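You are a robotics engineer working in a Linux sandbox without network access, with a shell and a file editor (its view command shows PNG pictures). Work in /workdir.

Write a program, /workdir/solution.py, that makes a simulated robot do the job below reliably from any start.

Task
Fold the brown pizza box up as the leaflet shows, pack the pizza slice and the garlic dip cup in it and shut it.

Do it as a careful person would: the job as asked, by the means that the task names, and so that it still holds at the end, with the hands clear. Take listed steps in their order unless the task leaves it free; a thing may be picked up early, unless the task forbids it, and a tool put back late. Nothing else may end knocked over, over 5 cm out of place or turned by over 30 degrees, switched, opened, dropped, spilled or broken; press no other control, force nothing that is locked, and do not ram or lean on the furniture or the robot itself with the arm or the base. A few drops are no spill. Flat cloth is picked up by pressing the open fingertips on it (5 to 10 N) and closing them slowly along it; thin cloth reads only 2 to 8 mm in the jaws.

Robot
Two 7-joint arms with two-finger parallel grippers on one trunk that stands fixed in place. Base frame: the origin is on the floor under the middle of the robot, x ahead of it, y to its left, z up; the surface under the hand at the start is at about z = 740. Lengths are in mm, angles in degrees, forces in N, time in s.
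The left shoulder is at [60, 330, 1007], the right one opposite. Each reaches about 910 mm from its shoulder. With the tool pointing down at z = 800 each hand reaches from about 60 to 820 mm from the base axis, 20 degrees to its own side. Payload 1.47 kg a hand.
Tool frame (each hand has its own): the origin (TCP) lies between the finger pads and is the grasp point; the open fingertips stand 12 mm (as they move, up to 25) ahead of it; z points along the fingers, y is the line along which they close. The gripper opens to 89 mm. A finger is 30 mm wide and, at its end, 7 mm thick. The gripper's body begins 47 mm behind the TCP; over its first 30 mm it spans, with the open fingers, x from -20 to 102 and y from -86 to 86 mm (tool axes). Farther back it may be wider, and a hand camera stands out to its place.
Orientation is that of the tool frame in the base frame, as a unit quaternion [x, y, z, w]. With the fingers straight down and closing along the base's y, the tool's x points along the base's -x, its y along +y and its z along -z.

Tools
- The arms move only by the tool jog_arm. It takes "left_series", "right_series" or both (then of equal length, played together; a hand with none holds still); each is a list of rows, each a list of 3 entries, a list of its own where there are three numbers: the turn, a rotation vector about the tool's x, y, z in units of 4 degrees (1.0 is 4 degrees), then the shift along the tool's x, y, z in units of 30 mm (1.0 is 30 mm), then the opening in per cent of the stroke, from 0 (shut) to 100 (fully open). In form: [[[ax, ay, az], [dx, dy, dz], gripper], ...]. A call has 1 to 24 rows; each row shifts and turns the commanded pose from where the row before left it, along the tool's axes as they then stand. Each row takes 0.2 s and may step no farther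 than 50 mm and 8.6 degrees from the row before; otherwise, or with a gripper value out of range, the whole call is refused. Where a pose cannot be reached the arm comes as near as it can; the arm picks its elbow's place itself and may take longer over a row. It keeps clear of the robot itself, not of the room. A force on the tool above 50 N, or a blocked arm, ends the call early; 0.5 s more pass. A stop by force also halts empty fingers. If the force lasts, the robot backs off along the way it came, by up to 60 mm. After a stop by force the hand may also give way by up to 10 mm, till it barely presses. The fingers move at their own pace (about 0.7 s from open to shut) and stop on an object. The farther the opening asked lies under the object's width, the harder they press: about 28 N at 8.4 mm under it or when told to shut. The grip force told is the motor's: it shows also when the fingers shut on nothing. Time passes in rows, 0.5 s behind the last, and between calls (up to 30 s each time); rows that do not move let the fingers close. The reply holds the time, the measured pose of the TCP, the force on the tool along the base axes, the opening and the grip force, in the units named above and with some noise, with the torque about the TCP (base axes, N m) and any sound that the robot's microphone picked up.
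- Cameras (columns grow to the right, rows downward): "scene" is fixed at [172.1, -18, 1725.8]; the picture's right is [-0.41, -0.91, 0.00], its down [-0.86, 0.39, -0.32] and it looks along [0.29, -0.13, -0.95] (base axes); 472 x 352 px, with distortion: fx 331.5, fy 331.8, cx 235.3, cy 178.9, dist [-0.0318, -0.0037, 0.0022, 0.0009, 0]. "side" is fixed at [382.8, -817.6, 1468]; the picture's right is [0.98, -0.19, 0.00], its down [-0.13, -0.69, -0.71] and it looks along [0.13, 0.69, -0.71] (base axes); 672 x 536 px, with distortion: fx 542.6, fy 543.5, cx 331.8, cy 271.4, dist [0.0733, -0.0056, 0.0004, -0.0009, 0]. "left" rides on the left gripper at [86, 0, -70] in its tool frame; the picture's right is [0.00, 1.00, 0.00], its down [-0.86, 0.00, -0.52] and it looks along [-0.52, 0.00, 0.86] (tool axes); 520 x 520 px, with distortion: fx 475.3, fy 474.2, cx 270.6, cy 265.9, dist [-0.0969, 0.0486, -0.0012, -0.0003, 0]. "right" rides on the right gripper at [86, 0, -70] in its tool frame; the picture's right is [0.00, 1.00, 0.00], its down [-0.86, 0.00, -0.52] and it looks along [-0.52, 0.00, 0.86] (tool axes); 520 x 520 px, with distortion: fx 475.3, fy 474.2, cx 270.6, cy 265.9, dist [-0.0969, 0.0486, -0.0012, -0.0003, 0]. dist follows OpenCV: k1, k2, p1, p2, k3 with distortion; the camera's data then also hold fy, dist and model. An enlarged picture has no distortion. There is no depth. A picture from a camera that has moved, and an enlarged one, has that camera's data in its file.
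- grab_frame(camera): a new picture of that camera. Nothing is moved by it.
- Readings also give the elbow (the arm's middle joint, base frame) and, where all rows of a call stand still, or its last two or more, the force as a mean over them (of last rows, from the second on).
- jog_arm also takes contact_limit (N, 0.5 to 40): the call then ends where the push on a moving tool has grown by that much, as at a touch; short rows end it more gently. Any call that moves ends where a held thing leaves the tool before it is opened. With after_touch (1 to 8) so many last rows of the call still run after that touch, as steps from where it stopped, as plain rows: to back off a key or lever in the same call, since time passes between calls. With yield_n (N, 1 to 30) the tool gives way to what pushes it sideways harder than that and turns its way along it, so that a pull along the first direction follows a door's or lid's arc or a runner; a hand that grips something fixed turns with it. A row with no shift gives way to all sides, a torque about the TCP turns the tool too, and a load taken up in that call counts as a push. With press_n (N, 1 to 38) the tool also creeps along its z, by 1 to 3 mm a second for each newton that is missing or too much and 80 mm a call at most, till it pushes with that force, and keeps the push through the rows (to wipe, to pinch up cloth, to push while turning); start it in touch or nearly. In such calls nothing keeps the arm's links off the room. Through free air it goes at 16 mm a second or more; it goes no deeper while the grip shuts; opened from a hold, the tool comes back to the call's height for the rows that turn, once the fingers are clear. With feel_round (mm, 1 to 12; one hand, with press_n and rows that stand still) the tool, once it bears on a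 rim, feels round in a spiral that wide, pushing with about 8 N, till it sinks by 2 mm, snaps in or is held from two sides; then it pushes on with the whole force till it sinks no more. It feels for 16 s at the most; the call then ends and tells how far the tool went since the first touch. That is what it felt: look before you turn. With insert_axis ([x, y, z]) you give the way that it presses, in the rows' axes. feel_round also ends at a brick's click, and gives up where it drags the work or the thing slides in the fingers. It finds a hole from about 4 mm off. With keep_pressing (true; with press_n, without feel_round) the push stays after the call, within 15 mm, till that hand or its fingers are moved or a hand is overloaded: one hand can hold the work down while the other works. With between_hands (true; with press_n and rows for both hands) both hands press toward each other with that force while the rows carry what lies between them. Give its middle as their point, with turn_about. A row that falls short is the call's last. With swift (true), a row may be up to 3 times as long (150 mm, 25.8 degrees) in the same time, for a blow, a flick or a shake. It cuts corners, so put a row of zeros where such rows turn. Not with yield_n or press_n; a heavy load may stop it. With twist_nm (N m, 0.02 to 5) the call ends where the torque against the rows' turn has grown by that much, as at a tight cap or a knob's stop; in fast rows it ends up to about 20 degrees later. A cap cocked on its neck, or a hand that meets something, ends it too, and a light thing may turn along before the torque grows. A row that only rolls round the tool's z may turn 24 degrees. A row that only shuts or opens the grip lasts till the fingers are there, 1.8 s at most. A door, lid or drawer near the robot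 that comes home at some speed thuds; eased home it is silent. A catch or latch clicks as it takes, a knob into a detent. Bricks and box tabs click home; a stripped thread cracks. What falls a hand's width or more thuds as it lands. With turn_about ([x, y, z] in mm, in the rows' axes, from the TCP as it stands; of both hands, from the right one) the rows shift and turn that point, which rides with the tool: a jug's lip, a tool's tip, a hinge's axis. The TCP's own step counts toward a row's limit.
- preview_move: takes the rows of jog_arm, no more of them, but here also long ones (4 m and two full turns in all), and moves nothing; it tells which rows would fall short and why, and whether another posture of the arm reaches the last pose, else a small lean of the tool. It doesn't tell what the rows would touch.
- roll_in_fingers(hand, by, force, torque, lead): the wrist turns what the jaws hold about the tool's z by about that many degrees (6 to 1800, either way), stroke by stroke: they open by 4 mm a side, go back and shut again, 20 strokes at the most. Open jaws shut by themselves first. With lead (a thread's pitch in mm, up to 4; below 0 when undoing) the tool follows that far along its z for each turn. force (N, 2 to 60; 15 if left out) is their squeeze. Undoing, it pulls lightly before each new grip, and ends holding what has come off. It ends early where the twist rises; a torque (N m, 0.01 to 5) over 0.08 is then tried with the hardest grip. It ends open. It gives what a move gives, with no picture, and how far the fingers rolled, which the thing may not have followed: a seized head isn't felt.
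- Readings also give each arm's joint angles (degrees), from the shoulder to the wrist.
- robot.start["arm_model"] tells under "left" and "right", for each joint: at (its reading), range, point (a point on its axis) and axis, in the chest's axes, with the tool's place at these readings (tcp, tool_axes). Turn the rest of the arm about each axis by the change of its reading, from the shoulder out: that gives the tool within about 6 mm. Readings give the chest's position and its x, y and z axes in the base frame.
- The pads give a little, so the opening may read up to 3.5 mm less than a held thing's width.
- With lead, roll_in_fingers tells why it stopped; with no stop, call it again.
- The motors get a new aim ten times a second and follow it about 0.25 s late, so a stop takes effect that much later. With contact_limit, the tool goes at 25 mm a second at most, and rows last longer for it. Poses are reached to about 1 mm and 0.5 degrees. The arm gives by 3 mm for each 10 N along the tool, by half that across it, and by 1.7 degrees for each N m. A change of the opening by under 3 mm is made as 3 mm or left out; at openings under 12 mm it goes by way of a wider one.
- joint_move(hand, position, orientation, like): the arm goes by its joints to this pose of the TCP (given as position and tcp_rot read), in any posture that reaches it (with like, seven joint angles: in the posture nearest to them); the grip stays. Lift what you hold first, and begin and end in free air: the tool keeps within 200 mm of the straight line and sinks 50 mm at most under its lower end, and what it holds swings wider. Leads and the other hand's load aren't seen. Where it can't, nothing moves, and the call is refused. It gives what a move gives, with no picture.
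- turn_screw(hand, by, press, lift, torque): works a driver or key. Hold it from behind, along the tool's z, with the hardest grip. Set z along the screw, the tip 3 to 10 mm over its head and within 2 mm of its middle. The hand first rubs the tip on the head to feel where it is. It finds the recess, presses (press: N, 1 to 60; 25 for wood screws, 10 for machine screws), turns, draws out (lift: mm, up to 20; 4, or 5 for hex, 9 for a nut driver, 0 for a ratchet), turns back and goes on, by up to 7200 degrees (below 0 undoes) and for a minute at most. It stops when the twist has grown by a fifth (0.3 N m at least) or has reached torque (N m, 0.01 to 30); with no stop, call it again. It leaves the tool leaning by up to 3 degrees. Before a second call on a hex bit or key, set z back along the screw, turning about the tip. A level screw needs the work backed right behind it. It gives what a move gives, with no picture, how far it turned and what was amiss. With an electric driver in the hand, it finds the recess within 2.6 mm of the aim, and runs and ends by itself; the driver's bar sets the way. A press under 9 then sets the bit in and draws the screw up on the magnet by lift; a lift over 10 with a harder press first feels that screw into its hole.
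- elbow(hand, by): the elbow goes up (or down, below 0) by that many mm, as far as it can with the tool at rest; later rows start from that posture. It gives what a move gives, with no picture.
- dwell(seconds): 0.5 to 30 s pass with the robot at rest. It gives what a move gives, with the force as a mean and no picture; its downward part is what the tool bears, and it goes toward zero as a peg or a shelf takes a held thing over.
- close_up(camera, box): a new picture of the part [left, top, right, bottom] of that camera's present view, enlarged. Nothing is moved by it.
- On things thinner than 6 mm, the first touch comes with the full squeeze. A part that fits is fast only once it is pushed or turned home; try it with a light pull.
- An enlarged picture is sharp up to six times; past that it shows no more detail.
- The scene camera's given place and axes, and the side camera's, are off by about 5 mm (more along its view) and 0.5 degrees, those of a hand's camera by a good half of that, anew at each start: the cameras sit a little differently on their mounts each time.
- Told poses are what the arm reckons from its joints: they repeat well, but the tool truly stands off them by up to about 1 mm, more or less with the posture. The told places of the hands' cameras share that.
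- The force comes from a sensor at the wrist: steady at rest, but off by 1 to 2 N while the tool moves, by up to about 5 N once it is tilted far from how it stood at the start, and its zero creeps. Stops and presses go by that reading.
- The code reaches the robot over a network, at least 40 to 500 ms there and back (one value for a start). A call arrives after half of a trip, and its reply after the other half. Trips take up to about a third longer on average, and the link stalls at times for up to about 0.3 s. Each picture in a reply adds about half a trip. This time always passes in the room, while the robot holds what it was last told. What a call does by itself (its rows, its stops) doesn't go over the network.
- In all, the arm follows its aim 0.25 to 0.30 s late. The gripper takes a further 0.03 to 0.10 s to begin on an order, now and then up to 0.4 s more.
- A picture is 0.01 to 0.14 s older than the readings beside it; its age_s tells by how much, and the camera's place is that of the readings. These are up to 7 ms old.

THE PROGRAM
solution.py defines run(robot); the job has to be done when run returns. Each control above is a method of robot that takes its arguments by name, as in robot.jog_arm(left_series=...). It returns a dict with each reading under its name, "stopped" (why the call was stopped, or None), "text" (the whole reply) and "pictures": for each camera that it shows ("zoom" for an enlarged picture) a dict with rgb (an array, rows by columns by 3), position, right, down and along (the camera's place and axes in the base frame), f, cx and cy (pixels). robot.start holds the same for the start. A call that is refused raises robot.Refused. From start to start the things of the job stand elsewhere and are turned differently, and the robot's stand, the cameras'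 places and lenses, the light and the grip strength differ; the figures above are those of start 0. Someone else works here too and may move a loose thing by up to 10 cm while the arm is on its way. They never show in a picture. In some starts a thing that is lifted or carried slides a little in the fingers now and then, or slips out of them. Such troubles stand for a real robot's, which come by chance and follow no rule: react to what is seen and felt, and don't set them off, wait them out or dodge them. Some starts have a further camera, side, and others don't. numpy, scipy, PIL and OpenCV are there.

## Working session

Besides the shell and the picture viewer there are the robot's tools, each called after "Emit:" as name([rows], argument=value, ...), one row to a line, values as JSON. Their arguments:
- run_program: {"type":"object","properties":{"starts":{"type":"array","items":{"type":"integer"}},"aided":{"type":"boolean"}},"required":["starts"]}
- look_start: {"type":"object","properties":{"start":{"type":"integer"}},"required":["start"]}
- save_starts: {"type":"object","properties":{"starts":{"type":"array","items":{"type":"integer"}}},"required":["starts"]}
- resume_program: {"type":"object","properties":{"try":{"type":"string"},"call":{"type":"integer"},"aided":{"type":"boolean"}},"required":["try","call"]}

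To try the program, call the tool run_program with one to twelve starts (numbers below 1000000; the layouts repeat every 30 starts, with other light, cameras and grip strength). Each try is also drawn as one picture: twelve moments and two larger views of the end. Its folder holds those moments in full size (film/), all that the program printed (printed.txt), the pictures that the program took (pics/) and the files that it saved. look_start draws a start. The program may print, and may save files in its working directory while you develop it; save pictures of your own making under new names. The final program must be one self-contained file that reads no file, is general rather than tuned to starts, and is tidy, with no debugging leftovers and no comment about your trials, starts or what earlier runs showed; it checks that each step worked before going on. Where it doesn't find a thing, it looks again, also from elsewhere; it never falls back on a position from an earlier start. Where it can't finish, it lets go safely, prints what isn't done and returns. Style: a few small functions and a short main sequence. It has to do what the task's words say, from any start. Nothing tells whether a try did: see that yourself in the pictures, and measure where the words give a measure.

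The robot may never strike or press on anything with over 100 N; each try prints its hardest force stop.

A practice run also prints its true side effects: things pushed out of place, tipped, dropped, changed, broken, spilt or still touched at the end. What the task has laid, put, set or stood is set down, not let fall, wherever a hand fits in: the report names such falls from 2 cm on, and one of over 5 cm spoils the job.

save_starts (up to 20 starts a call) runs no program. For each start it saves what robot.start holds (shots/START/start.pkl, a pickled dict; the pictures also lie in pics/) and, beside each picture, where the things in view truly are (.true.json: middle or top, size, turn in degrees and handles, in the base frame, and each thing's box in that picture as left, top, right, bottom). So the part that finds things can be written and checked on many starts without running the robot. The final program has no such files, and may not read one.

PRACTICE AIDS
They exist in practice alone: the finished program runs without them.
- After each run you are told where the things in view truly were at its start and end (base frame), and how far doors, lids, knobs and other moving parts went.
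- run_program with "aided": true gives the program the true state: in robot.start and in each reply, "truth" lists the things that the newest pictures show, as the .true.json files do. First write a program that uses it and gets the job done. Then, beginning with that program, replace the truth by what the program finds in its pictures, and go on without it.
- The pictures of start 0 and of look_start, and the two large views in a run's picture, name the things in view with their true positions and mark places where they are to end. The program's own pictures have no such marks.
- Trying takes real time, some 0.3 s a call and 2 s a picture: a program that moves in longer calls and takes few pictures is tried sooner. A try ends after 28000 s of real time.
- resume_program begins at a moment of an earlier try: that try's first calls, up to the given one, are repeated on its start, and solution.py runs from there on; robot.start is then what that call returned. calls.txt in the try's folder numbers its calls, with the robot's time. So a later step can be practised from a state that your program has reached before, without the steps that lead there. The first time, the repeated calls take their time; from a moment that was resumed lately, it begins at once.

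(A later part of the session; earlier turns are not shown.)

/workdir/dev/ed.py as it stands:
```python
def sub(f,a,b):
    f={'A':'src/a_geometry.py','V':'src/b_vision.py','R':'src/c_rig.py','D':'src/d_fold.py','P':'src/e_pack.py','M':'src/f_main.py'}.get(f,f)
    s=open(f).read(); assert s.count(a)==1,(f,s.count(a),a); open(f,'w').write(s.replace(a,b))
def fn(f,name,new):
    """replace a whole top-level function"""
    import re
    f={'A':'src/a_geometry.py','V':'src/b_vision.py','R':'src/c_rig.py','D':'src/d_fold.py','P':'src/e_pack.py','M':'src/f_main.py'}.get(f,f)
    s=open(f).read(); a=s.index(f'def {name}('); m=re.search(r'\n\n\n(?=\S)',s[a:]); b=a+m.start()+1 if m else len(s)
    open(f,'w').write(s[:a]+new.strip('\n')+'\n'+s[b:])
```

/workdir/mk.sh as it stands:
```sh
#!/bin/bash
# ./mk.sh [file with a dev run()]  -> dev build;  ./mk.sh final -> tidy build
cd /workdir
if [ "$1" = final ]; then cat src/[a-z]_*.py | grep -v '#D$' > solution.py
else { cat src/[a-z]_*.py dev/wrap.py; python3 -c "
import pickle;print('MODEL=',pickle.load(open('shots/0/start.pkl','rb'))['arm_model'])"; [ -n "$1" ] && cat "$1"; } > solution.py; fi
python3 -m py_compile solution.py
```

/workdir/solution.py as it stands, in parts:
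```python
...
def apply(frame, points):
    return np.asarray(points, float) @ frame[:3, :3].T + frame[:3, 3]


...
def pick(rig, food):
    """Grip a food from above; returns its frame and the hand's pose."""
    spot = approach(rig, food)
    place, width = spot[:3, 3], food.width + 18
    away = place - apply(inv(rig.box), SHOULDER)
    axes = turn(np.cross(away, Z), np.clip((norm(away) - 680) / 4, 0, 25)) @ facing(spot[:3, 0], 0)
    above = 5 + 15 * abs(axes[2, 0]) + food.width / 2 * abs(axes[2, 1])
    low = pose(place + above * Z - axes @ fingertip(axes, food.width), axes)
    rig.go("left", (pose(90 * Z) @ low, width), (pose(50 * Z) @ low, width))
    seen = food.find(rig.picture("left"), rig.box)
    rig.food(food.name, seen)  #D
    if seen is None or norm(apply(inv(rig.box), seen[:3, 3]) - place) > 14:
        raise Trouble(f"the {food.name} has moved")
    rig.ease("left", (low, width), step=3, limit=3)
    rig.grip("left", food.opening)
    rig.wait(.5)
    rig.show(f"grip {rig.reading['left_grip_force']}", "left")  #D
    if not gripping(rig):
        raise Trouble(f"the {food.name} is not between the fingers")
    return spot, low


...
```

```bash
cd /workdir; cat src/a_geometry.py src/c_rig.py
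```

```text
"""Fold a flat pizza box as its leaflet shows, pack the slice and the dip cup, and shut it.

Lengths are in mm, angles in degrees, forces in N. Unless said otherwise, places are in the box
frame: its origin is on the table under the middle of the base, X points to the far side wall,
Y to the front wall and Z up.
"""
import re
from collections import namedtuple
from contextlib import suppress

import cv2
import numpy as np
from numpy.linalg import inv, norm
from scipy.optimize import least_squares
from scipy.spatial.transform import Rotation

X, Y, Z = np.eye(3)
HANDS = ("left", "right")
TABLE = 740.0  # height of the table in the base frame
STROKE = 88.8  # full opening of a gripper
CARD = 2.6  # thickness of the card
WALL = 48.5  # height of a wall, from crease to crease

# The far half of each panel of the flat blank; the near half is its mirror image.
PANELS = {
    "base": [(0, -91.5), (86.5, -91.5), (86.5, 91.5), (0, 91.5)],
    "sides": [(86.5, -89), (135, -89), (135, 89), (86.5, 89)],
    "front ears": [(90, 89), (133, 89), (133, 128.5), (123, 148.5), (90, 148.5)],
    "back ears": [(90, -89), (90, -143), (123, -143), (133.5, -123), (133.5, -89)],
    "front wall": [(0, 91.5), (87.5, 91.5), (87.5, 141), (0, 141)],
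    "inner wall": [(0, 141), (84, 141), (81, 193), (65, 193), (63, 196), (33, 196), (31, 193), (0, 193)],
    "slots": [(29.5, 83), (29.5, 88), (66, 88), (66, 83)],  # holes in the base, for the tabs
    "lid": [(0, -91.5), (0, -313), (83, -313), (83, -140), (86.5, -140), (86.5, -91.5)],
    "wings": [(83, -145), (83, -306), (123, -290), (123, -190), (114, -172), (106, -160), (97, -150.5)],
    "flap": [(0, -313), (0, -353), (66, -353), (78, -313)],
}


class Trouble(Exception):
    """A step did not work out."""


# ---------------------------------------------------------------- geometry

def vec(*parts):
    return np.array(parts, float)


def cos_sin(angle):
    return np.cos(np.radians(angle)), np.sin(np.radians(angle))


def turn(axis, angle):
    return Rotation.from_rotvec(np.radians(angle) * np.asarray(axis) / norm(axis)).as_matrix()


def pose(place, axes=np.eye(3)):
    return np.vstack([np.c_[axes, place], [0, 0, 0, 1]])


def on_table(x, y, yaw):
    return pose([x, y, TABLE], turn(Z, yaw))


def apply(frame, points):
    return np.asarray(points, float) @ frame[:3, :3].T + frame[:3, 3]


def rotvec(frame):
    return Rotation.from_matrix(frame[:3, :3]).as_rotvec(degrees=True)


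def glide(start, end, step, swing):
    """Poses from start to end, at most step mm and swing degrees apart."""
    shift, spin = end[:3, 3] - start[:3, 3], rotvec(inv(start) @ end)
    count = max(1, int(np.ceil(max(norm(shift) / step, norm(spin) / swing) - 1e-6)))
    return [pose(start[:3, 3] + t * shift,
                 start[:3, :3] @ Rotation.from_rotvec(t * spin, degrees=True).as_matrix())
            for t in np.arange(1, count + 1) / count]


def facing(side, lean):
    """Tool axes: fingers down, camera toward side, the hand leaning away from that side."""
    c, s = cos_sin(lean)
    x, z = side * c + Z * s, side * s - Z * c
    return np.c_[x, np.cross(z, x), z]


def fingertip(axes, width, side=None, corner=0):
    """In tool axes: the pad's end on the finger toward side (else midway), at a corner (-1, 0, 1)."""
    ahead = np.interp(width / STROKE, [0, .12, .25, .5, .75, 1], [24.3, 25, 25.2, 23.7, 19.4, 12.5])
    return vec(15 * corner, 0 if side is None else np.sign(axes[:, 1] @ side) * width / 2, ahead)


def finger(place, axes, width, side=None, corner=0):
    """A waypoint (pose, opening) that puts that fingertip at place."""
    return pose(np.asarray(place) - axes @ fingertip(axes, width, side, corner), axes), width


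def covers(panels, points):
    """Which of the points lie on the named panels of the flat blank."""
    shapes = [np.float32(PANELS[name]) for name in panels]
    return np.array([any(cv2.pointPolygonTest(shape, (abs(x), y), False) >= 0 for shape in shapes)
                     for x, y in points[:, :2].tolist()])


def outline(flat):
    """Points round the flat panels, their outward normals, and which lie at a raised panel's foot."""
    points, normals, holes = [], [], []
    for name in flat:
        for start, end in zip(np.array(PANELS[name]), np.roll(PANELS[name], -1, 0)):
            length = norm(end - start)
            way = np.r_[end - start, 0] / length
            for along in np.arange(1.5, length - 1.4, .5 if length < 6 else 3):
                points.append(np.r_[start, 0] + along * way)
                normals.append(np.cross(way, Z))
                holes.append(name == "slots")
    points, normals = (np.vstack([v, np.multiply(v, [-1, 1, 1])]) for v in (points, normals))
    holes = np.tile(holes, 2)
    keep = holes | ~covers(flat, points + 4 * normals)
    foot = ~holes & covers(set(PANELS) - set(flat), points + normals)
    return (points + normals * foot[:, None] * CARD / 2)[keep], normals[keep], foot[keep]


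# ---------------------------------------------------------------- the robot

INWARD = {"left": -Y, "right": Y}
CAMERA = vec(86, 0, -70)  # in the tool frame; it looks straight down when the hand leans by LEVEL
LEVEL = 31
FINGERTIPS = vec(-15, 0, 24)  # in the tool frame: the corners that bear on the card
OVER_TRAY = vec(0, 20, 300)  # from here a camera sees the whole tray


class Rig:
    """The robot, and what it knows of the box. A waypoint is a pose and an opening."""

    def __init__(self, robot):
        self.robot, self.reading = robot, dict(robot.start)
        self.box, self.flat = on_table(*IDEAL, 0), set(PANELS)
        self.fix, self.gain = {hand: np.zeros(6) for hand in HANDS}, {}  # of the hand cameras
        self.aim = {hand: (self.measured(hand), min(self.width(hand), STROKE)) for hand in HANDS}
        self.holding, self.load = (), 0 * Z  # which hand pins the card, and where; the force on it
        self.pinned = False  # whether the box was seen since that hand came down
        self.heard = ""

    def call(self, control, **arguments):
        try:
            reply = getattr(self.robot, control)(**arguments)
        except self.robot.Refused as refusal:
            raise Trouble(f"{control} was refused: {refusal}") from None
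        self.reading.update(reply)
        self.heard += "".join(line for line in reply["text"].splitlines() if line.startswith("heard"))
        self.note(control, reply)  #D
        return reply

    def lying(self):
        """The panels that lie on the table: once the back wall is folded, the lid does so only if pinned."""
        if "lid" in self.flat or self.holding:
            return self.flat | {"lid"}
        return self.flat - {"wings", "flap"}

    def measured(self, hand):
        return pose(self.reading[hand + "_position"],
                    Rotation.from_quat(self.reading[hand + "_tcp_rot"]).as_matrix())

    def point(self, hand, tip):
        """Where a point of the tool is."""
        return apply(inv(self.box) @ self.measured(hand), tip)

    def force(self, hand):
        return self.reading[hand + "_wrist_force"] @ self.box[:3, :3]

    def width(self, hand):
        return self.reading[hand + "_grip_width"]

    def here(self, hand, shift=(0, 0, 0), width=None):
        """The waypoint that the hand was last sent to, shifted or with another opening."""
        frame, opening = self.aim[hand]
        return pose(shift) @ inv(self.box) @ frame, opening if width is None else width

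    def move(self, ways, step=40, swing=8, loaded=False, jolts=2, **options):
        """Take each hand through its waypoints. Returns whether a touch ended the move."""
        legs = {hand: [self.aim[hand]] for hand in ways}
        for hand, way in ways.items():
            for frame, width in way:
                start, opening = legs[hand][-1]
                poses = glide(start, self.box @ frame, step, swing)
                legs[hand] += zip(poses, np.linspace(opening, width, len(poses) + 1)[1:])
        row, rows = 1, max(map(len, legs.values()))
        while row < rows:
            parts = {hand: (leg + leg[-1:] * rows)[row:min(row + 24, rows)] for hand, leg in legs.items()}
            reply = self.call("jog_arm", **options, **{
                hand + "_series": series(self.aim[hand][0], part) for hand, part in parts.items()})
            stopped = reply["stopped"]
            done = int(re.search(r"row (\d+)", stopped)[1]) if stopped and "row " in stopped else 24
            for hand, part in parts.items():
                frame, width = part[:done][-1]
                self.aim[hand] = (self.measured(hand) if stopped or "press_n" in options else frame), width
                if "out of reach" in reply["text"] and norm((self.measured(hand) - frame)[:3, 3]) > 8:
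                    self.aim[hand] = self.measured(hand), width
                    raise Trouble(f"the {hand} arm does not reach")
            if stopped and "as much as was asked" in stopped:
                return True
            if stopped and jolts and any(hand in stopped for hand in set(self.holding[:1]) - set(ways)):
                print("   JOLT")  #D
                self.settle(self.holding[0])  # a jolt of the card has made the pinning hand give way
                self.bear()
                rest = {hand: [(inv(self.box) @ frame, width) for frame, width in leg[row + done - 1:] or leg[-1:]]
                        for hand, leg in legs.items()}
                return self.move(rest, step, swing, loaded, jolts - 1, **options)
            if stopped and (loaded or "left the tool" not in stopped):
                raise Trouble(stopped)
            row += done
        return False

    def go(self, hand, *way, **options):
        return self.move({hand: way}, **options)

    def ease(self, hand, *way, limit=20, **options):
        """A move in touch with the card, which must not meet much resistance."""
        if self.go(hand, *way, contact_limit=limit, **options):
            self.show("RESIST", hand)  #D
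            raise Trouble(f"something resists the {hand} hand")

    def nudge(self, hand, shift, **options):
        return self.go(hand, self.here(hand, shift), **options)

    def grip(self, hand, width):
        self.go(hand, *[self.here(hand, width=width)] * 4)

    def wait(self, seconds):
        self.call("dwell", seconds=seconds)

    def settle(self, hand):
        """In free air the hand is where it was sent: reckon on from there."""
        self.aim[hand] = self.measured(hand), self.aim[hand][1]

    def picture(self, hand):
        data = self.call("grab_frame", camera=hand)["pictures"][hand]
        self.settle(hand)
        if hand not in self.gain:
            self.gain[hand] = white_balance(Picture(data, self.fix[hand]))
            print("gain", hand, self.gain[hand] * 100)  #D
        return Picture(data, self.fix[hand], self.gain[hand])

    def give(self, hand, tip):
        """How far a point of the tool yields to a force (3 x 3, mm per N): joints, then wrist."""
        model, chain, levers = self.robot.start["arm_model"][hand], np.eye(4), []
        tool = self.measured(hand)
        point = apply(tool, tip) - self.reading["chest position"]
        for place, axis, angle, start in zip(model["point"], model["axis"],
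                                             self.reading[hand + "_joint angles"], model["at"]):
            levers.append(np.cross(chain[:3, :3] @ axis, point - apply(chain, place)))
            axes = turn(axis, angle - start)
            chain = chain @ pose(place - axes @ place, axes)
        levers, offset = np.array(levers), tool[:3, :3] @ tip
        joints = levers.T @ np.diag([.3, .9, 1.6, 1, 0, 1.8, 3.2]) @ levers * 1e-6
        wrist = (.127 * np.eye(3) + .116 * np.outer(tool[:3, 2], tool[:3, 2])
                 + 19e-6 * (offset @ offset * np.eye(3) - np.outer(offset, offset)))
        return self.box[:3, :3].T @ (joints + wrist) @ self.box[:3, :3]

    def push(self, hand, tip, shift, force):
        """Shift a point of the tool while bringing the force on it to force."""
        self.nudge(hand, shift - self.give(hand, tip) @ (force - self.force(hand)), step=3)

    def bear(self):
        """Bring the force on the pinning hand to its load, and keep it there."""
        hand = self.holding[0]
        give = self.give(hand, FINGERTIPS)
        force = self.load * min(1, 29 / norm(give @ self.load))  # an arm that yields farther counts as blocked
        axis = give @ force / norm(give @ force)  # the way in which the arm yields to that force
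        for _ in range(3):
            shift = give @ (self.force(hand) - force)
            self.go(hand, *[self.here(hand, shift - axis * (shift @ axis))] * 5, step=3, press_n=force @ axis,
                    insert_axis=(-axis @ self.here(hand)[0][:3, :3]).tolist(), keep_pressing=True)
            self.show("hold", hand)  #D
            if norm(self.force(hand) - force) < 3:
                break


def series(start, waypoints):
    """Rows for jog_arm."""
    rows = []
    for frame, width in waypoints:
        step, start = inv(start) @ frame, frame
        rows.append([(rotvec(step) / 4).tolist(), (step[:3, 3] / 30).tolist(),
                     float(np.clip(100 * width / STROKE, 0, 100))])
    return rows


def view(eye, side, lean=LEVEL):
    """The waypoint that puts a hand's camera at eye."""
    axes = facing(side, lean)
    return pose(eye - axes @ CAMERA, axes), STROKE


# ---------------------------------------------------------------- finding and placing the box

POSTURE = {"left": [25, 0, -30, 80, 30, 100, -90], "right": [60, -5, -60, 70, 20, 105, -90]}


def go_high(rig, hand, x=500, y=0):
    """Take a hand straight up, then by its joints to a lookout, in the arm's usual posture."""
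    frame, _ = view(vec(x, y + (200 if hand == "left" else -330), TABLE + 600), INWARD[hand])
    with suppress(Trouble):  # as high as the wrist allows
        rig.nudge(hand, Z * max(0, TABLE + 380 - rig.aim[hand][0][2, 3]))
    with suppress(Trouble):  # else it goes there straight
        rig.call("joint_move", hand=hand, position=frame[:3, 3].tolist(), like=POSTURE[hand],
                 orientation=Rotation.from_matrix(frame[:3, :3]).as_quat().tolist())
        rig.aim[hand] = frame, rig.aim[hand][1]
    rig.go(hand, *[(inv(rig.box) @ frame, STROKE)] * 4)


def survey(rig):
    """Look over the table from high up and find the box; returns the pictures."""
    let_go(rig, *rig.holding[:1])
    pictures = []
    for x, y in ((500, 0), (420, 90), (540, -50)):
        for hand in HANDS:
            go_high(rig, hand, x, y)
        pictures += [rig.picture(hand) for hand in HANDS]
        box = find_box(table_map(pictures, "brown"), rig.flat | {"lid"})
        if box is not None:
            box, support = fit_box(pictures, box, rig.lying(), (16, 8, 5))
            if support > 10:
                rig.box = box
                rig.state(f"survey {support:.0f}")  #D
                return pictures
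    raise Trouble("the box is not to be seen")


def locate(rig, hand, eye, side=None, lean=LEVEL):
    """Look down from eye and correct the box frame; returns the picture."""
    if rig.reading[hand + "_joint angles"][5] < 0:  # the wrist has flipped over
        print("   flipped", hand)  #D
        go_high(rig, hand)
    for shift in (0 * Z, 50 * Z):
        rig.go(hand, view(eye + shift, INWARD[hand] if side is None else side, lean))
        picture = rig.picture(hand)
        support = 0
        if rig.pinned:
            box, support = fit_box([picture], rig.box, rig.lying(), doubt=(3, 3, .5))
        if support <= 6:
            box, support = fit_box([picture], rig.box, rig.lying(), (16, 8, 4, 2))
        if support > 6:
            rig.box, rig.pinned = box, bool(rig.holding)
        rig.state(f"{'locate' if support > 6 else 'MISSED'} {support:.0f}")  #D
        if support > 6 or rig.pinned:
            return picture
    raise Trouble("the box is not where it was")


def calibrate(rig):
    """Work out how the hand cameras sit, from views of the flat blank with the hands turned."""
    pictures = []
    for left, right in ((view(vec(0, 110, 300), -Y), view(vec(0, -240, 300), Y)),
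                        (view(vec(110, 120, 270), X, 8), view(vec(110, -230, 270), X, 8)),
                        (view(vec(0, 190, 250), -Y, 55), view(vec(0, -300, 250), Y, 55))):
        rig.move({"left": [left], "right": [right]})
        pictures += [rig.picture(hand) for hand in HANDS]
    box, support = fit_box(pictures, rig.box, rig.flat, (12, 6, 3, 2), fixes=list(rig.fix.values()))
    if support < 150:
        for fix in rig.fix.values():
            fix[:] = 0
        raise Trouble("the blank is not where it was")
    rig.box = box
    rig.state(f"calib {support:.0f} {rig.fix}")  #D


def touch_down(rig, hand, y, width, lean):
    """Set both fingertips on the card, on the box's middle line."""
    axes = facing(INWARD[hand], lean)
    rig.go(hand, finger([0, y, 130], axes, width, None, -1), finger([0, y, 80], axes, width, None, -1))
    rig.ease(hand, finger([0, y, 10], axes, width, None, -1), limit=5)
    if not rig.nudge(hand, -18 * Z, step=3, contact_limit=3):
        raise Trouble("no card under the fingers")


def press(rig, ways, **options):
    """Bear down lightly with both hands, which must lean alike, through their waypoints."""
    rig.move(ways, press_n=9, insert_axis=(-rig.aim["left"][0][2, :3]).tolist(), **options)


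def let_go(rig, *hands):
    """Take hands off the card without dragging it along."""
    rig.holding, rig.pinned = (), False
    for hand in hands:
        rig.nudge(hand, rig.give(hand, FINGERTIPS) @ rig.force(hand) + 2 * Z, step=3)
        rig.nudge(hand, 70 * Z, step=8)
        rig.settle(hand)
        rig.nudge(hand, 40 * Z)


def make_room(rig):
    """Slide the box under the fingertips of both hands to where they can work on it."""
    spots = {"right": -260, "left": 125 if "front wall" in rig.flat else 35}  # far apart, to turn it
    for attempt in range(7):
        odd = table_map(survey(rig), "odd")
        shift = inv(rig.box) @ best_place(odd, rig.box, rig.flat)
        if norm(shift[:3, 3]) < 16 + 4 * attempt and norm(rotvec(shift)) < 5 + attempt:
            return
        travel = max(norm(apply(shift, y * Y) - y * Y) for y in spots.values())
        share = min(1.25, 180 / travel)  # the card lags behind the fingers
        shift = pose(share * shift[:3, 3], turn(Z, share * rotvec(shift)[2]))
        locate(rig, "right", vec(0, -220, 330))
        for hand, y in spots.items():
            touch_down(rig, hand, y, 50, 40)
        press(rig, {hand: [rig.here(hand)] * 3 for hand in HANDS})
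        rig.show("press")  #D
        press(rig, {hand: [(shift @ rig.here(hand)[0], 50)] for hand in HANDS}, step=8.5, swing=2.5)
        rig.show("slid")  #D
        rig.box = rig.box @ shift
        let_go(rig, *HANDS)
        rig.state("slid", "right")  #D
    raise Trouble("the box does not slide")


def hold(rig, hand, y, force, width=44, lean=45):
    """Have a hand pin the card to the table, till that force acts on it; sideways it braces the card."""
    if rig.holding != (hand, y):
        release(rig)
        touch_down(rig, hand, y, width, lean)
    rig.holding, rig.load = (hand, y), force
    rig.bear()


def release(rig):
    """Let go of the card and draw both hands back to their own ends of it."""
    let_go(rig, *rig.holding[:1])
    rig.move({"left": [view(vec(0, 130, 300), -Y)], "right": [view(vec(0, -330, 330), Y)]})
```

```bash
cd /workdir; cat src/d_fold.py; cat dev/t5.py dev/t1.py dev/wrap.py
```

```text
# ---------------------------------------------------------------- folding

GRIP, BRACE = 16, 6  # how hard a pad is pressed on an edge, and how hard the other hand bears against that


def upward(angle):
    """The way along a panel of the front that is raised by angle."""
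    return vec(0, *cos_sin(angle))


def standing(rig, picture, hinge, out, length):
    """The angle of a raised panel, seen from its inner side: where its edge begins to hide the table."""
    angles = np.arange(30, 126)
    c, s = (part[:, None, None] for part in cos_sin(angles))
    edge = hinge + np.arange(-20, 21, 5)[:, None] * np.cross(out, Z)
    edge = edge + length * (c * out + s * Z) + CARD / 2 * (s * out + (1 - c) * Z)
    hidden = (picture.at(apply(rig.box, edge)) > BROWN - .1).mean(1) > .5
    return int(angles[hidden.argmax()])


def lift(rig, hand, hinge, out, length, axes, top):
    """Raise a flat panel by the grip of a pad pressed against its edge; it springs part way back."""
    tip = fingertip(axes, STROKE, out, -1)
    gap = 24 if length == WALL else 44  # as near the pin as the hands fit: a push far off it turns the card
    closer = (rig.holding[1] - gap - hinge[1]) * abs(out[0]) * Y

    def beside(height, shift=closer):
        return finger(hinge + shift + (length + 6) * out + height * Z, axes, STROKE, out, -1)

    rig.go(hand, beside(90), beside(35))
    rig.ease(hand, beside(6), limit=4)
    zero = rig.force(hand)
    rig.nudge(hand, -9 * Z, step=2, contact_limit=2)
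    ground = rig.point(hand, tip)[2]
    rig.nudge(hand, -7 * out - Z, step=3)
    for _ in range(5):
        if (rig.force(hand) - zero) @ out > GRIP - 1 or (rig.point(hand, tip) - hinge) @ out < length - 8:
            break
        rig.push(hand, tip, -out, zero + GRIP * out + 2 * Z)
    print(f" lift z0={ground:.1f} at={(rig.point(hand, tip) - hinge) @ out - length:.1f} F0={zero} F={rig.force(hand) - zero}")  #D
    for _ in range(10):
        angle = np.degrees(np.arcsin(np.clip((rig.point(hand, tip)[2] - ground) / length, 0, 1)))
        gripped = (rig.force(hand) - zero) @ out > 2
        if angle > top or not gripped:
            break
        (c0, s0), (c, s) = cos_sin(angle), cos_sin(angle + 8)
        bend = min(240, 18 * (angle + 8)) / length
        rig.push(hand, tip, length * ((c - c0) * out + (s - s0) * Z),
                 zero + (GRIP * c + bend * s) * out + (GRIP * s - bend * c) * Z)
        print(f"  z={rig.point(hand, tip)[2] - ground:.1f} F={rig.force(hand) - zero} {_angles(rig)}")  #D
    rig.go(hand, beside(max(8, rig.point(hand, tip)[2] - 5)), beside(10, 0 * Y), beside(ground + 2, 0 * Y), step=5)
    rig.settle(hand)
    rig.state("released")  #D
    return gripped


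def raise_edge(rig, hand, hinge, out, length, axes, top, flat=True):
    """Lift a flat panel, feel for its edge again and swing it up steeply; the pad cannot slide on it."""
    if not any(lift(rig, hand, hinge, out, length, axes, top) for _ in range(1 + flat)) and flat:
        raise Trouble("the panel's edge slips off the finger")
    rig.nudge(hand, -22 * out, step=3, contact_limit=2.5)
    rig.show("edge", hand)  #D
    c0, s0 = cos_sin(14)
    rig.ease(hand, *[rig.here(hand, (length * (c - c0) - 1.5) * out + length * (s - s0) * Z)
                     for c, s in map(cos_sin, range(14, 69, 6))], step=6, limit=25)
    rig.show("hook", hand)  #D


def crease(rig, hinge, out, length, axes, eye, bend, wanted, width=STROKE):
    """Fold a flat panel over with the right hand, so far that it springs back to the wanted angle."""
    radius, axes = length - 8, turn(np.cross(out, Z), -2) @ axes

    def behind(angle, above=0):
        c, s = cos_sin(angle)
        reach, height = ((length * c, length * s - 9) if angle <= 90
                         else (radius * c, radius * s + CARD / 2 * (1 - c)))
        return finger(hinge + (reach + CARD / 2 * s - 2) * out + (height + above) * Z, axes, width, out, -1)

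    for attempt in range(4):
        angle = standing(rig, locate(rig, "right", eye), hinge, out, length)
        print("   standing", angle)  #D
        if angle >= wanted:
            return
        if attempt == 3:
            raise Trouble("the panel does not stay up")
        if angle > 60:
            bend += 5
            rig.go("right", behind(35, 70), behind(35))
        else:
            raise_edge(rig, "right", hinge, out, length, axes, 30)
        rig.ease("right", *map(behind, range(75, min(bend, 136), 8)), step=6, limit=25)
        for angle in np.linspace(min(bend, 135), bend, 6)[1:]:
            rig.go("right", *[behind(angle)] * 2, step=3)
            rig.show(f" {angle:.0f}", "right")  #D
            if norm(rig.force("right")) > 24:
                break
        rig.wait(4)
        rig.show("bent", "right")  #D
        rig.go("right", *map(behind, np.linspace(bend - 15, 60, 6)), step=12)
        rig.nudge("right", 10 * out + 50 * Z)


def fold_side(rig, sx):
    hold(rig, "left", 35, 32 * Z - BRACE * sx * X, width=36, lean=42)
    rig.flat -= {"sides", "front ears", "back ears"}
    crease(rig, vec(86.5 * sx, -25, 0), sx * X, WALL, facing(Y, 42), vec(0, -150, 300), 162, 80)


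def fold_ear(rig, sx, sy):
    """Sweep an ear round with one finger while the other backs the side wall."""
    hand, holder, bend = ("left", "right", 146) if sy > 0 else ("right", "left", 152)
    corner, inward, axes = vec(86.5 * sx, 88.5 * sy, 0), -sx * X, facing(INWARD[hand], 25)
    eye = vec(0, 120, 300) if sy > 0 else vec(0, -170, 300)

    def behind(angle, height=36, radius=35):
        c, s = cos_sin(angle)
        across = radius * s - CARD / 2 * c - 5 * np.clip((100 - angle) / 20, 0, 1)
        width = np.interp(angle, [0, 70, 100, bend], [30, 60, 60, 35 * cos_sin(bend)[1] + CARD])
        return finger(corner + across * inward + (radius * c + CARD / 2 * s) * sy * Y + height * Z,
                      axes, width, inward, 1)

    hold(rig, holder, -60 if sy > 0 else 15, 34 * Z)
    locate(rig, hand, eye)
    rig.go(hand, behind(-65, 110, 45), behind(-65, 36, 45))
    rig.ease(hand, *map(behind, np.linspace(-50, bend, 20)), step=7)
    rig.wait(3)
    rig.show("ear", hand)  #D
    rig.go(hand, *map(behind, np.linspace(bend - 15, 70, 5)), behind(70, 90), step=12)
    outside = [[corner - out * inward + along * sy * Y + 30 * Z for out in (2, 8, 14)] for along in (20, 30, 40)]
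    if (locate(rig, hand, eye).at(apply(rig.box, outside)) > BROWN).mean() > .25:
        raise Trouble("the ear still stands out")


def on_inner_wall(wall, fold, reach):
    """A point on the inner wall's outer face; fold is the sum of the two creases at the wall's top."""
    return (vec(-12, 91.5, CARD / 2) + WALL * upward(wall) + 6 * upward(wall + np.clip(fold - 24, fold / 3, 96))
            + reach * upward(wall + fold) + CARD / 2 * upward(wall + fold - 90))


def pinched(wall, tilt, radius=WALL + 6, width=0):
    """The waypoint that holds the inner wall by its root, radius from the front wall's foot."""
    root = vec(-12, 91.5, CARD / 2) + radius * upward(wall)
    return finger(root + 7 * upward(90 + tilt), turn(X, tilt) @ facing(X, 20), width, None, -1)


def raise_front_wall(rig):
    """Lift the end of the front strip, pinch it and carry the wall up against the ears."""
    hold(rig, "right", -60, 34 * Z - BRACE * Y)
    locate(rig, "left", vec(70, 130, 280), X, 16)
    rig.flat -= {"inner wall"}
    raise_edge(rig, "left", vec(-12, 143, 0), Y, 50, turn(X, -2) @ facing(X, 20), 46, "front wall" in rig.flat)
    rig.ease("left", pinched(24, -20, 64, 16), pinched(2, -20, 49, 16), step=4, limit=25)
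    rig.show("hooked", "left")  #D
    rig.go("left", *[pinched(2, -20, 54)] * 4)
    rig.show("pinched", "left")  #D
    if rig.width("left") < .5:
        raise Trouble("the front wall is not between the fingers")
    rig.flat -= {"front wall"}
    radius = crease_wall_top(rig)
    rig.ease("left", *[pinched(wall, 20, radius - wall / 45) for wall in range(42, 91, 6)], step=6, limit=25)
    rig.wait(3)
    rig.show("up", "left")  #D
    rig.go("left", *[pinched(wall, 10, radius - 3) for wall in (75, 60)], step=5)
    rig.grip("left", 50)
    rig.go("left", finger([-12, 125, 125], facing(X, 20), 50))
    rig.state("creased")  #D


def crease_wall_top(rig):
    """Tilt the pinched inner wall in while pushing along the front wall: that bends the outer of the two
    creases between them. Returns how far the pinched root then is from the front wall's foot."""
    radius = WALL + 6
    for wall, tilt, force in ((8, -20, 8), (12, -15, 16), (14, -5, 22), (16, 5, 25), (18, 15, 27), (20, 25, 29),
                              (22, 30, 30), (26, 30, 30), (32, 30, 30), (36, 25, 0)):
        lag = rig.give("left", FINGERTIPS) @ upward(wall) * force
        rig.go("left", *[(pose(-lag) @ pinched(wall, tilt, radius)[0], 0)] * 3, step=4, swing=4)
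        root = rig.point("left", FINGERTIPS) - 7 * upward(90 + tilt)
        radius = max(WALL - 12, (root - 91.5 * Y) @ upward(wall))
        rig.show(f"{wall} {radius:.1f}", "left")  #D
    return radius


def roll_front_wall(rig):
    """Straddle the wall, roll the inner wall over the ears and press its tabs into the slots."""
    axes, tilt = facing(X, 20), 12

    def rolling(wall, fold):
        place = on_inner_wall(wall, fold, np.interp(fold, [100, 125, 160], [30, 38, 44]))
        lean = np.interp(wall + fold, [160, 190, 248], [-32, -15, tilt])
        gap, across, out = vec(0, 93.3, 0) + WALL * upward(wall) - place, upward(lean), upward(wall - 90)
        width = max(gap @ across, gap @ out / (across @ out), 42 * (wall < 70))
        return finger(place, turn(X, lean) @ axes, width, -Y, -1)

    hold(rig, "right", -60, 34 * Z)
    locate(rig, "left", vec(70, 55, 300), X, 16)
    rig.go("left", finger([-14, 150, 110], turn(X, -32) @ axes, 42, -Y, -1), rolling(40, 45))
    rig.heard = ""
    for wall, fold in ((56, 70), (63, 94), (75, 83), (87, 72), (87, 90), (87, 105), (87, 120), (88, 132), (88, 145), (89, 158)):
        rig.ease("left", rolling(wall, fold), step=4, limit=25)
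        rig.show(f"{wall} {fold}", "left")  #D
    across, span = upward(tilt), rig.here("left")[1]
    for _ in range(6):
        width = rig.here("left")[1] - 4
        closed = max(width + 2, rig.width("left") - 4)
        rig.go("left", *[rig.here("left", across * (span - closed) / 2, width)] * 3)
        rig.show(f"w{width:.0f}", "left")  #D
        span = closed
    rig.grip("left", 35)
    rig.show("open", "left")  #D
    rig.nudge("left", 60 * Z)
    above = [finger([-14, 88.5, z], facing(X, 10), 0, None, -1) for z in (70, 70, 70, 58)]
    rig.go("left", *above)
    rig.nudge("left", -12 * Z, step=2, contact_limit=3)
    for _ in range(4):
        rig.show("top", "left")  #D
        if rig.heard.count("click") >= 2:
            break
        rig.nudge("left", -2.5 * Z)
        rig.wait(1)
    rig.nudge("left", 80 * Z)
    if "click" not in rig.heard:
        raise Trouble("the tabs do not click in")
    rig.flat -= {"slots"}


def raise_back_wall(rig):
    """Swing the tray up by its front wall, which folds the back wall on to the ears, and lay it down again."""
    def by_front_wall(angle, width=0, above=0):
        swing = pose([0, -91.5, CARD], turn(X, angle)) @ pose([0, 91.5, -CARD / 2])
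        return swing @ finger([-14, 88.5, 24 + above], facing(X, 15), width, None, -1)[0], width

    release(rig)
    locate(rig, "left", OVER_TRAY)
    rig.move({"left": [view(vec(0, 330, 330), -Y)], "right": [by_front_wall(0, 36, 150)]})
    rig.go("right", by_front_wall(0, 36, 45))
    rig.ease("right", by_front_wall(0, 36), limit=6)
    rig.grip("right", 0)
    rig.show("pinch", "right")  #D
    if not 5 < rig.width("right") < 14:
        raise Trouble("the front wall is not between the fingers")
    rig.flat -= {"lid"}
    rig.ease("right", *map(by_front_wall, range(5, 91, 5)), step=9, limit=15)
    rig.wait(4)
    rig.show("upright", "right")  #D
    rig.state("up", "left")  #D
    if rig.width("right") < 5:
        raise Trouble("the front wall has slipped out")
    rig.go("right", *map(by_front_wall, range(85, -1, -5)), step=16)
    rig.grip("right", 36)
    rig.go("right", by_front_wall(0, 36, 150))


def pin_lid(rig, out):
    """Press the slanting lid down on the table, braced toward out; the tray tips up meanwhile."""
    if not rig.holding:
        release(rig)
        locate(rig, "left", OVER_TRAY)
    hold(rig, "left", -178, 32 * Z - BRACE * out, width=36, lean=42)


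def fold_wing(rig, sx):
    pin_lid(rig, sx * X)
    rig.flat -= {"wings"}
    crease(rig, vec(83 * sx, -240, 0), sx * X, 40, facing(Y, 42), vec(0, -310, 300), 165, 88)


def fold_flap(rig):
    pin_lid(rig, -Y)
    crease(rig, vec(-30, -312, 0), -Y, 41, facing(X, 20), vec(0, -310, 300), 115, 58, width=30)
    rig.flat -= {"flap"}
    release(rig)

def drop(rig,food,x,y,az=None):
    spot,low=pick(rig,food); az=food.azimuth if az is None else az
    H=lambda p,a:(pose(p+78*Z,turn(Z,a))@inv(spot)@low,food.opening)
    rig.go('left',H(spot[:3,3],rotvec(spot)[2]),H(vec(x,y,CARD),az),step=30)
    rig.grip('left',food.width+14); rig.nudge('left',60*Z); rig.picture('left'); print('DROPPED',x,y); rig.food(food.name,None)
def run(robot):
    rig=Rig(robot); _load(rig,STATE)
    try:
        for food,cases in CASES:
            for c in cases:
                drop(rig,food,*c)
                if not manage(rig,'pack',pack,food): print('FAILED'); return
    except Exception: print(_tb.format_exc())
CASES=[(SLICE,[(-32,20),(-32,150),(-32,120),(-32,60),(-32,100),(-32,80),(-32,42),(-32,138)]),(CUP,[(36,50),(36,122),(36,70),(36,108)])]

def run(robot):
    rig=Rig(robot); k0=_load(rig,STATE) if STATE else 0
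    try:
        for k in range(k0,min(UNTIL,len(STEPS))):
            _save(rig,k)
            if not manage(rig,*STEPS[k]): print('FAILED',k); return
        _save(rig,k+1)
    except Exception: print(_tb.format_exc())

# ---- dev wrapper
np.set_printoptions(precision=1,suppress=True,linewidth=200)
import pickle as _pk, traceback as _tb
_log=open('log.txt','w'); _q=open('q.txt','w')
def print(*a): _log.write(' '.join(map(str,a))+'\n'); _log.flush()
_AB={'right side':'Rs','left side':'Ls','right front ear':'Rfe','left front ear':'Lfe','front wall':'fw','wall top':'wt','inner wall':'iw','right back ear':'Rbe','left back ear':'Lbe','back wall':'bw','lid':'lid','right lid wing':'Rw','left lid wing':'Lw','lid flap':'fl'}
def _note(s,control,r,count=True):
    if not hasattr(s,'things'): s.things={}; s.n=0; s.fresh=[]
    s.n+=count
    for l in r.get('text','').split('\n'):
        if any(k in l for k in('heard','short','thud')): print('   >>',l[:160])
    if r.get('stopped') and 'as much as' not in r['stopped'] and 'left the tool' not in r['stopped']: print('   stopped:',r['stopped'][:110])
    t=r.get('truth') or []
    if isinstance(t,dict): t=t.get('things',[])
    for x in t: s.things[x['name'].replace('brown pizza box ','')]=x
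    s.fresh=[x['name'].replace('brown pizza box ','') for x in t]
    _q.write(f"{s.n} {control} {s.reading['left_joint angles']} {s.reading['right_joint angles']} {s.reading['left_position']} {s.reading['left_tcp_rot']} {s.reading['right_position']} {s.reading['right_tcp_rot']} {s.reading['left_wrist_force']} {s.reading['right_wrist_force']}\n"); _q.flush()
    if control=='grab_frame':
        for cam,p in r['pictures'].items():
            _pk.dump(dict(pic={k:v for k,v in p.items() if k!='rgb'},box=s.box,flat=set(s.flat),fix={h:v.copy() for h,v in s.fix.items()},gain=dict(s.gain),truth=t,cam=cam),open(f'g_{s.n:03d}.pkl','wb'))
            cv2.imwrite(f'g_{s.n:03d}.png',p['rgb'][:,:,::-1])
def _angles(s): return ' '.join(f"{a}={s.things[n]['now']:.0f}" for n,a in _AB.items() if n in s.fresh and abs(s.things[n]['now'])>.5)
def _state(s,tag='',cam=None):
    if cam: s.call('grab_frame',camera=cam)
    b=s.things.get('brown pizza box'); o=''
    if b:
        c=apply(inv(s.box),b['centre']); yaw=(b['yaw']-rotvec(s.box)[2])%360-180
        o=f"box{c[:2]} yaw{yaw:.1f}"+(f" tilt{b['tilt']}" if b['tilt'] else '')+('' if 'brown pizza box' in s.fresh else '(stale)')
    print(f"{tag:10s} #{s.n} t={s.reading['time_s']:.0f} {o} | {_angles(s)}")
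def _show(s,tag='',*hands):
    o=f"{tag:10s}"
    for h in hands or HANDS:
        e=(s.measured(h)-s.aim[h][0])[:3,3]@s.box[:3,:3]
        o+=f" {h[0].upper()} p{s.point(h,vec(0,0,0))} e{e} F{s.force(h)} g{s.width(h):.1f}"
    print(o,'|',_angles(s))
def _snap(s,cam,name,centre=(0,0,20),size=200):
    if cam not in CAMS: CAMS[cam]=s.call('grab_frame',camera=cam)['pictures'][cam]
    c=CAMS[cam]; d=apply(s.box,centre)-c['position']; z=d@c['along']; u=c['cx']+c['f']*(d@c['right'])/z; v=c['cy']+c['f']*(d@c['down'])/z; w=size*c['f']/z; H,W=c['rgb'].shape[:2]
    c=s.call('close_up',camera=cam,box=[int(max(0,u-w)),int(max(0,v-.8*w)),int(min(W,u+w)),int(min(H,v+.8*w))])['pictures']['zoom']
    cv2.imwrite(f'snap_{s.n:03d}{name}.png',c['rgb'][:,:,::-1]); s.state(name)
CAMS={}
Rig.note,Rig.state,Rig.show,Rig.snap=_note,_state,_show,_snap
_init=Rig.__init__
def _new(s,robot):
    if 'arm_model' not in robot.start: robot.start['arm_model']=MODEL
    CAMS.update({k:v for k,v in (robot.start.get('pictures') or {}).items() if k in('scene','side')})
    _init(s,robot); s.note('start',robot.start,False)
Rig.__init__=_new

def _food(s,name,spot):
    t=s.things.get('garlic dip cup' if 'cup' in name else name); o=''
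    if t: o=f"true(box){apply(inv(s.box),t['centre'])} yaw{(t['yaw']+90-rotvec(s.box)[2])%180:.0f} tilt{t['tilt']}"
    if t and spot is not None: o+=f" err{(spot[:2,3]-t['centre'][:2])} {(rotvec(spot)[2]-t['yaw'])%180-90:.1f}"
    print(f"food #{s.n} {name} {'-' if spot is None else ''} {o}")
Rig.food=_food
def _save(s,k):
    print(f"STEP {k} {STEPS[k][0] if k<len(STEPS) else ''} #{s.n} t={s.reading['time_s']:.0f} at {s.box[:2,3]} {rotvec(s.box)[2]:.0f}")
    _pk.dump(dict(k=k,n=s.n,t=float(s.reading['time_s']),box=s.box.tolist(),flat=sorted(s.flat),fix={h:v.tolist() for h,v in s.fix.items()},holding=s.holding,load=s.load.tolist(),gain={h:v.tolist() for h,v in s.gain.items()},pinned=s.pinned,aim={h:(v[0].tolist(),float(v[1])) for h,v in s.aim.items()}),open(f'st_{k:02d}.pkl','wb'))
def _load(s,d):
    if isinstance(d,list): d=min(d,key=lambda d:sum(norm(np.array(v[0])[:3,3]-s.measured(h)[:3,3]) for h,v in d['aim'].items())+abs(d.get('t',s.reading['time_s'])-s.reading['time_s']))
    s.n=d['n']; s.box=np.array(d['box']); s.flat=set(d['flat']); s.fix={h:np.array(v) for h,v in d['fix'].items()}; s.holding=tuple(d['holding']); s.load=np.array(d.get('load',[0,0,32.])); s.gain={h:np.array(v) for h,v in d.get('gain',{h:[1,1,1] for h in HANDS}).items()}; s.pinned=d['pinned']; s.aim.update({h:(np.array(v[0]),v[1]) for h,v in d['aim'].items()}); return d['k']
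STATE=None; UNTIL=99
```

```bash
cd /workdir; cp -r src /tmp/src_089; python3 - <<'P'
import sys; sys.path.insert(0,'dev')
from ed import *
sub('P',"if seen is None or norm(apply(inv(rig.box), seen[:3, 3]) - place) > 14:","if seen is not None and norm(apply(inv(rig.box), seen[:3, 3]) - place) > 14:")
P
./mk.sh final; wc -l solution.py; awk 'length>120' solution.py; grep -n "print\|imwrite\|open(" solution.py; python3 -m pyflakes solution.py 2>&1 | head
```

```text
1086 solution.py
    for wall, fold in ((56, 70), (63, 94), (75, 83), (87, 72), (87, 90), (87, 105), (87, 120), (88, 132), (88, 145), (89, 158)):
1074:            print(f"{name}: {trouble}")
1084:            print("Not done:", ", ".join(name for name, *_ in STEPS[number:]))
1086:    print("The box is folded, packed and shut.")
python3.13: No module named pyflakes
```

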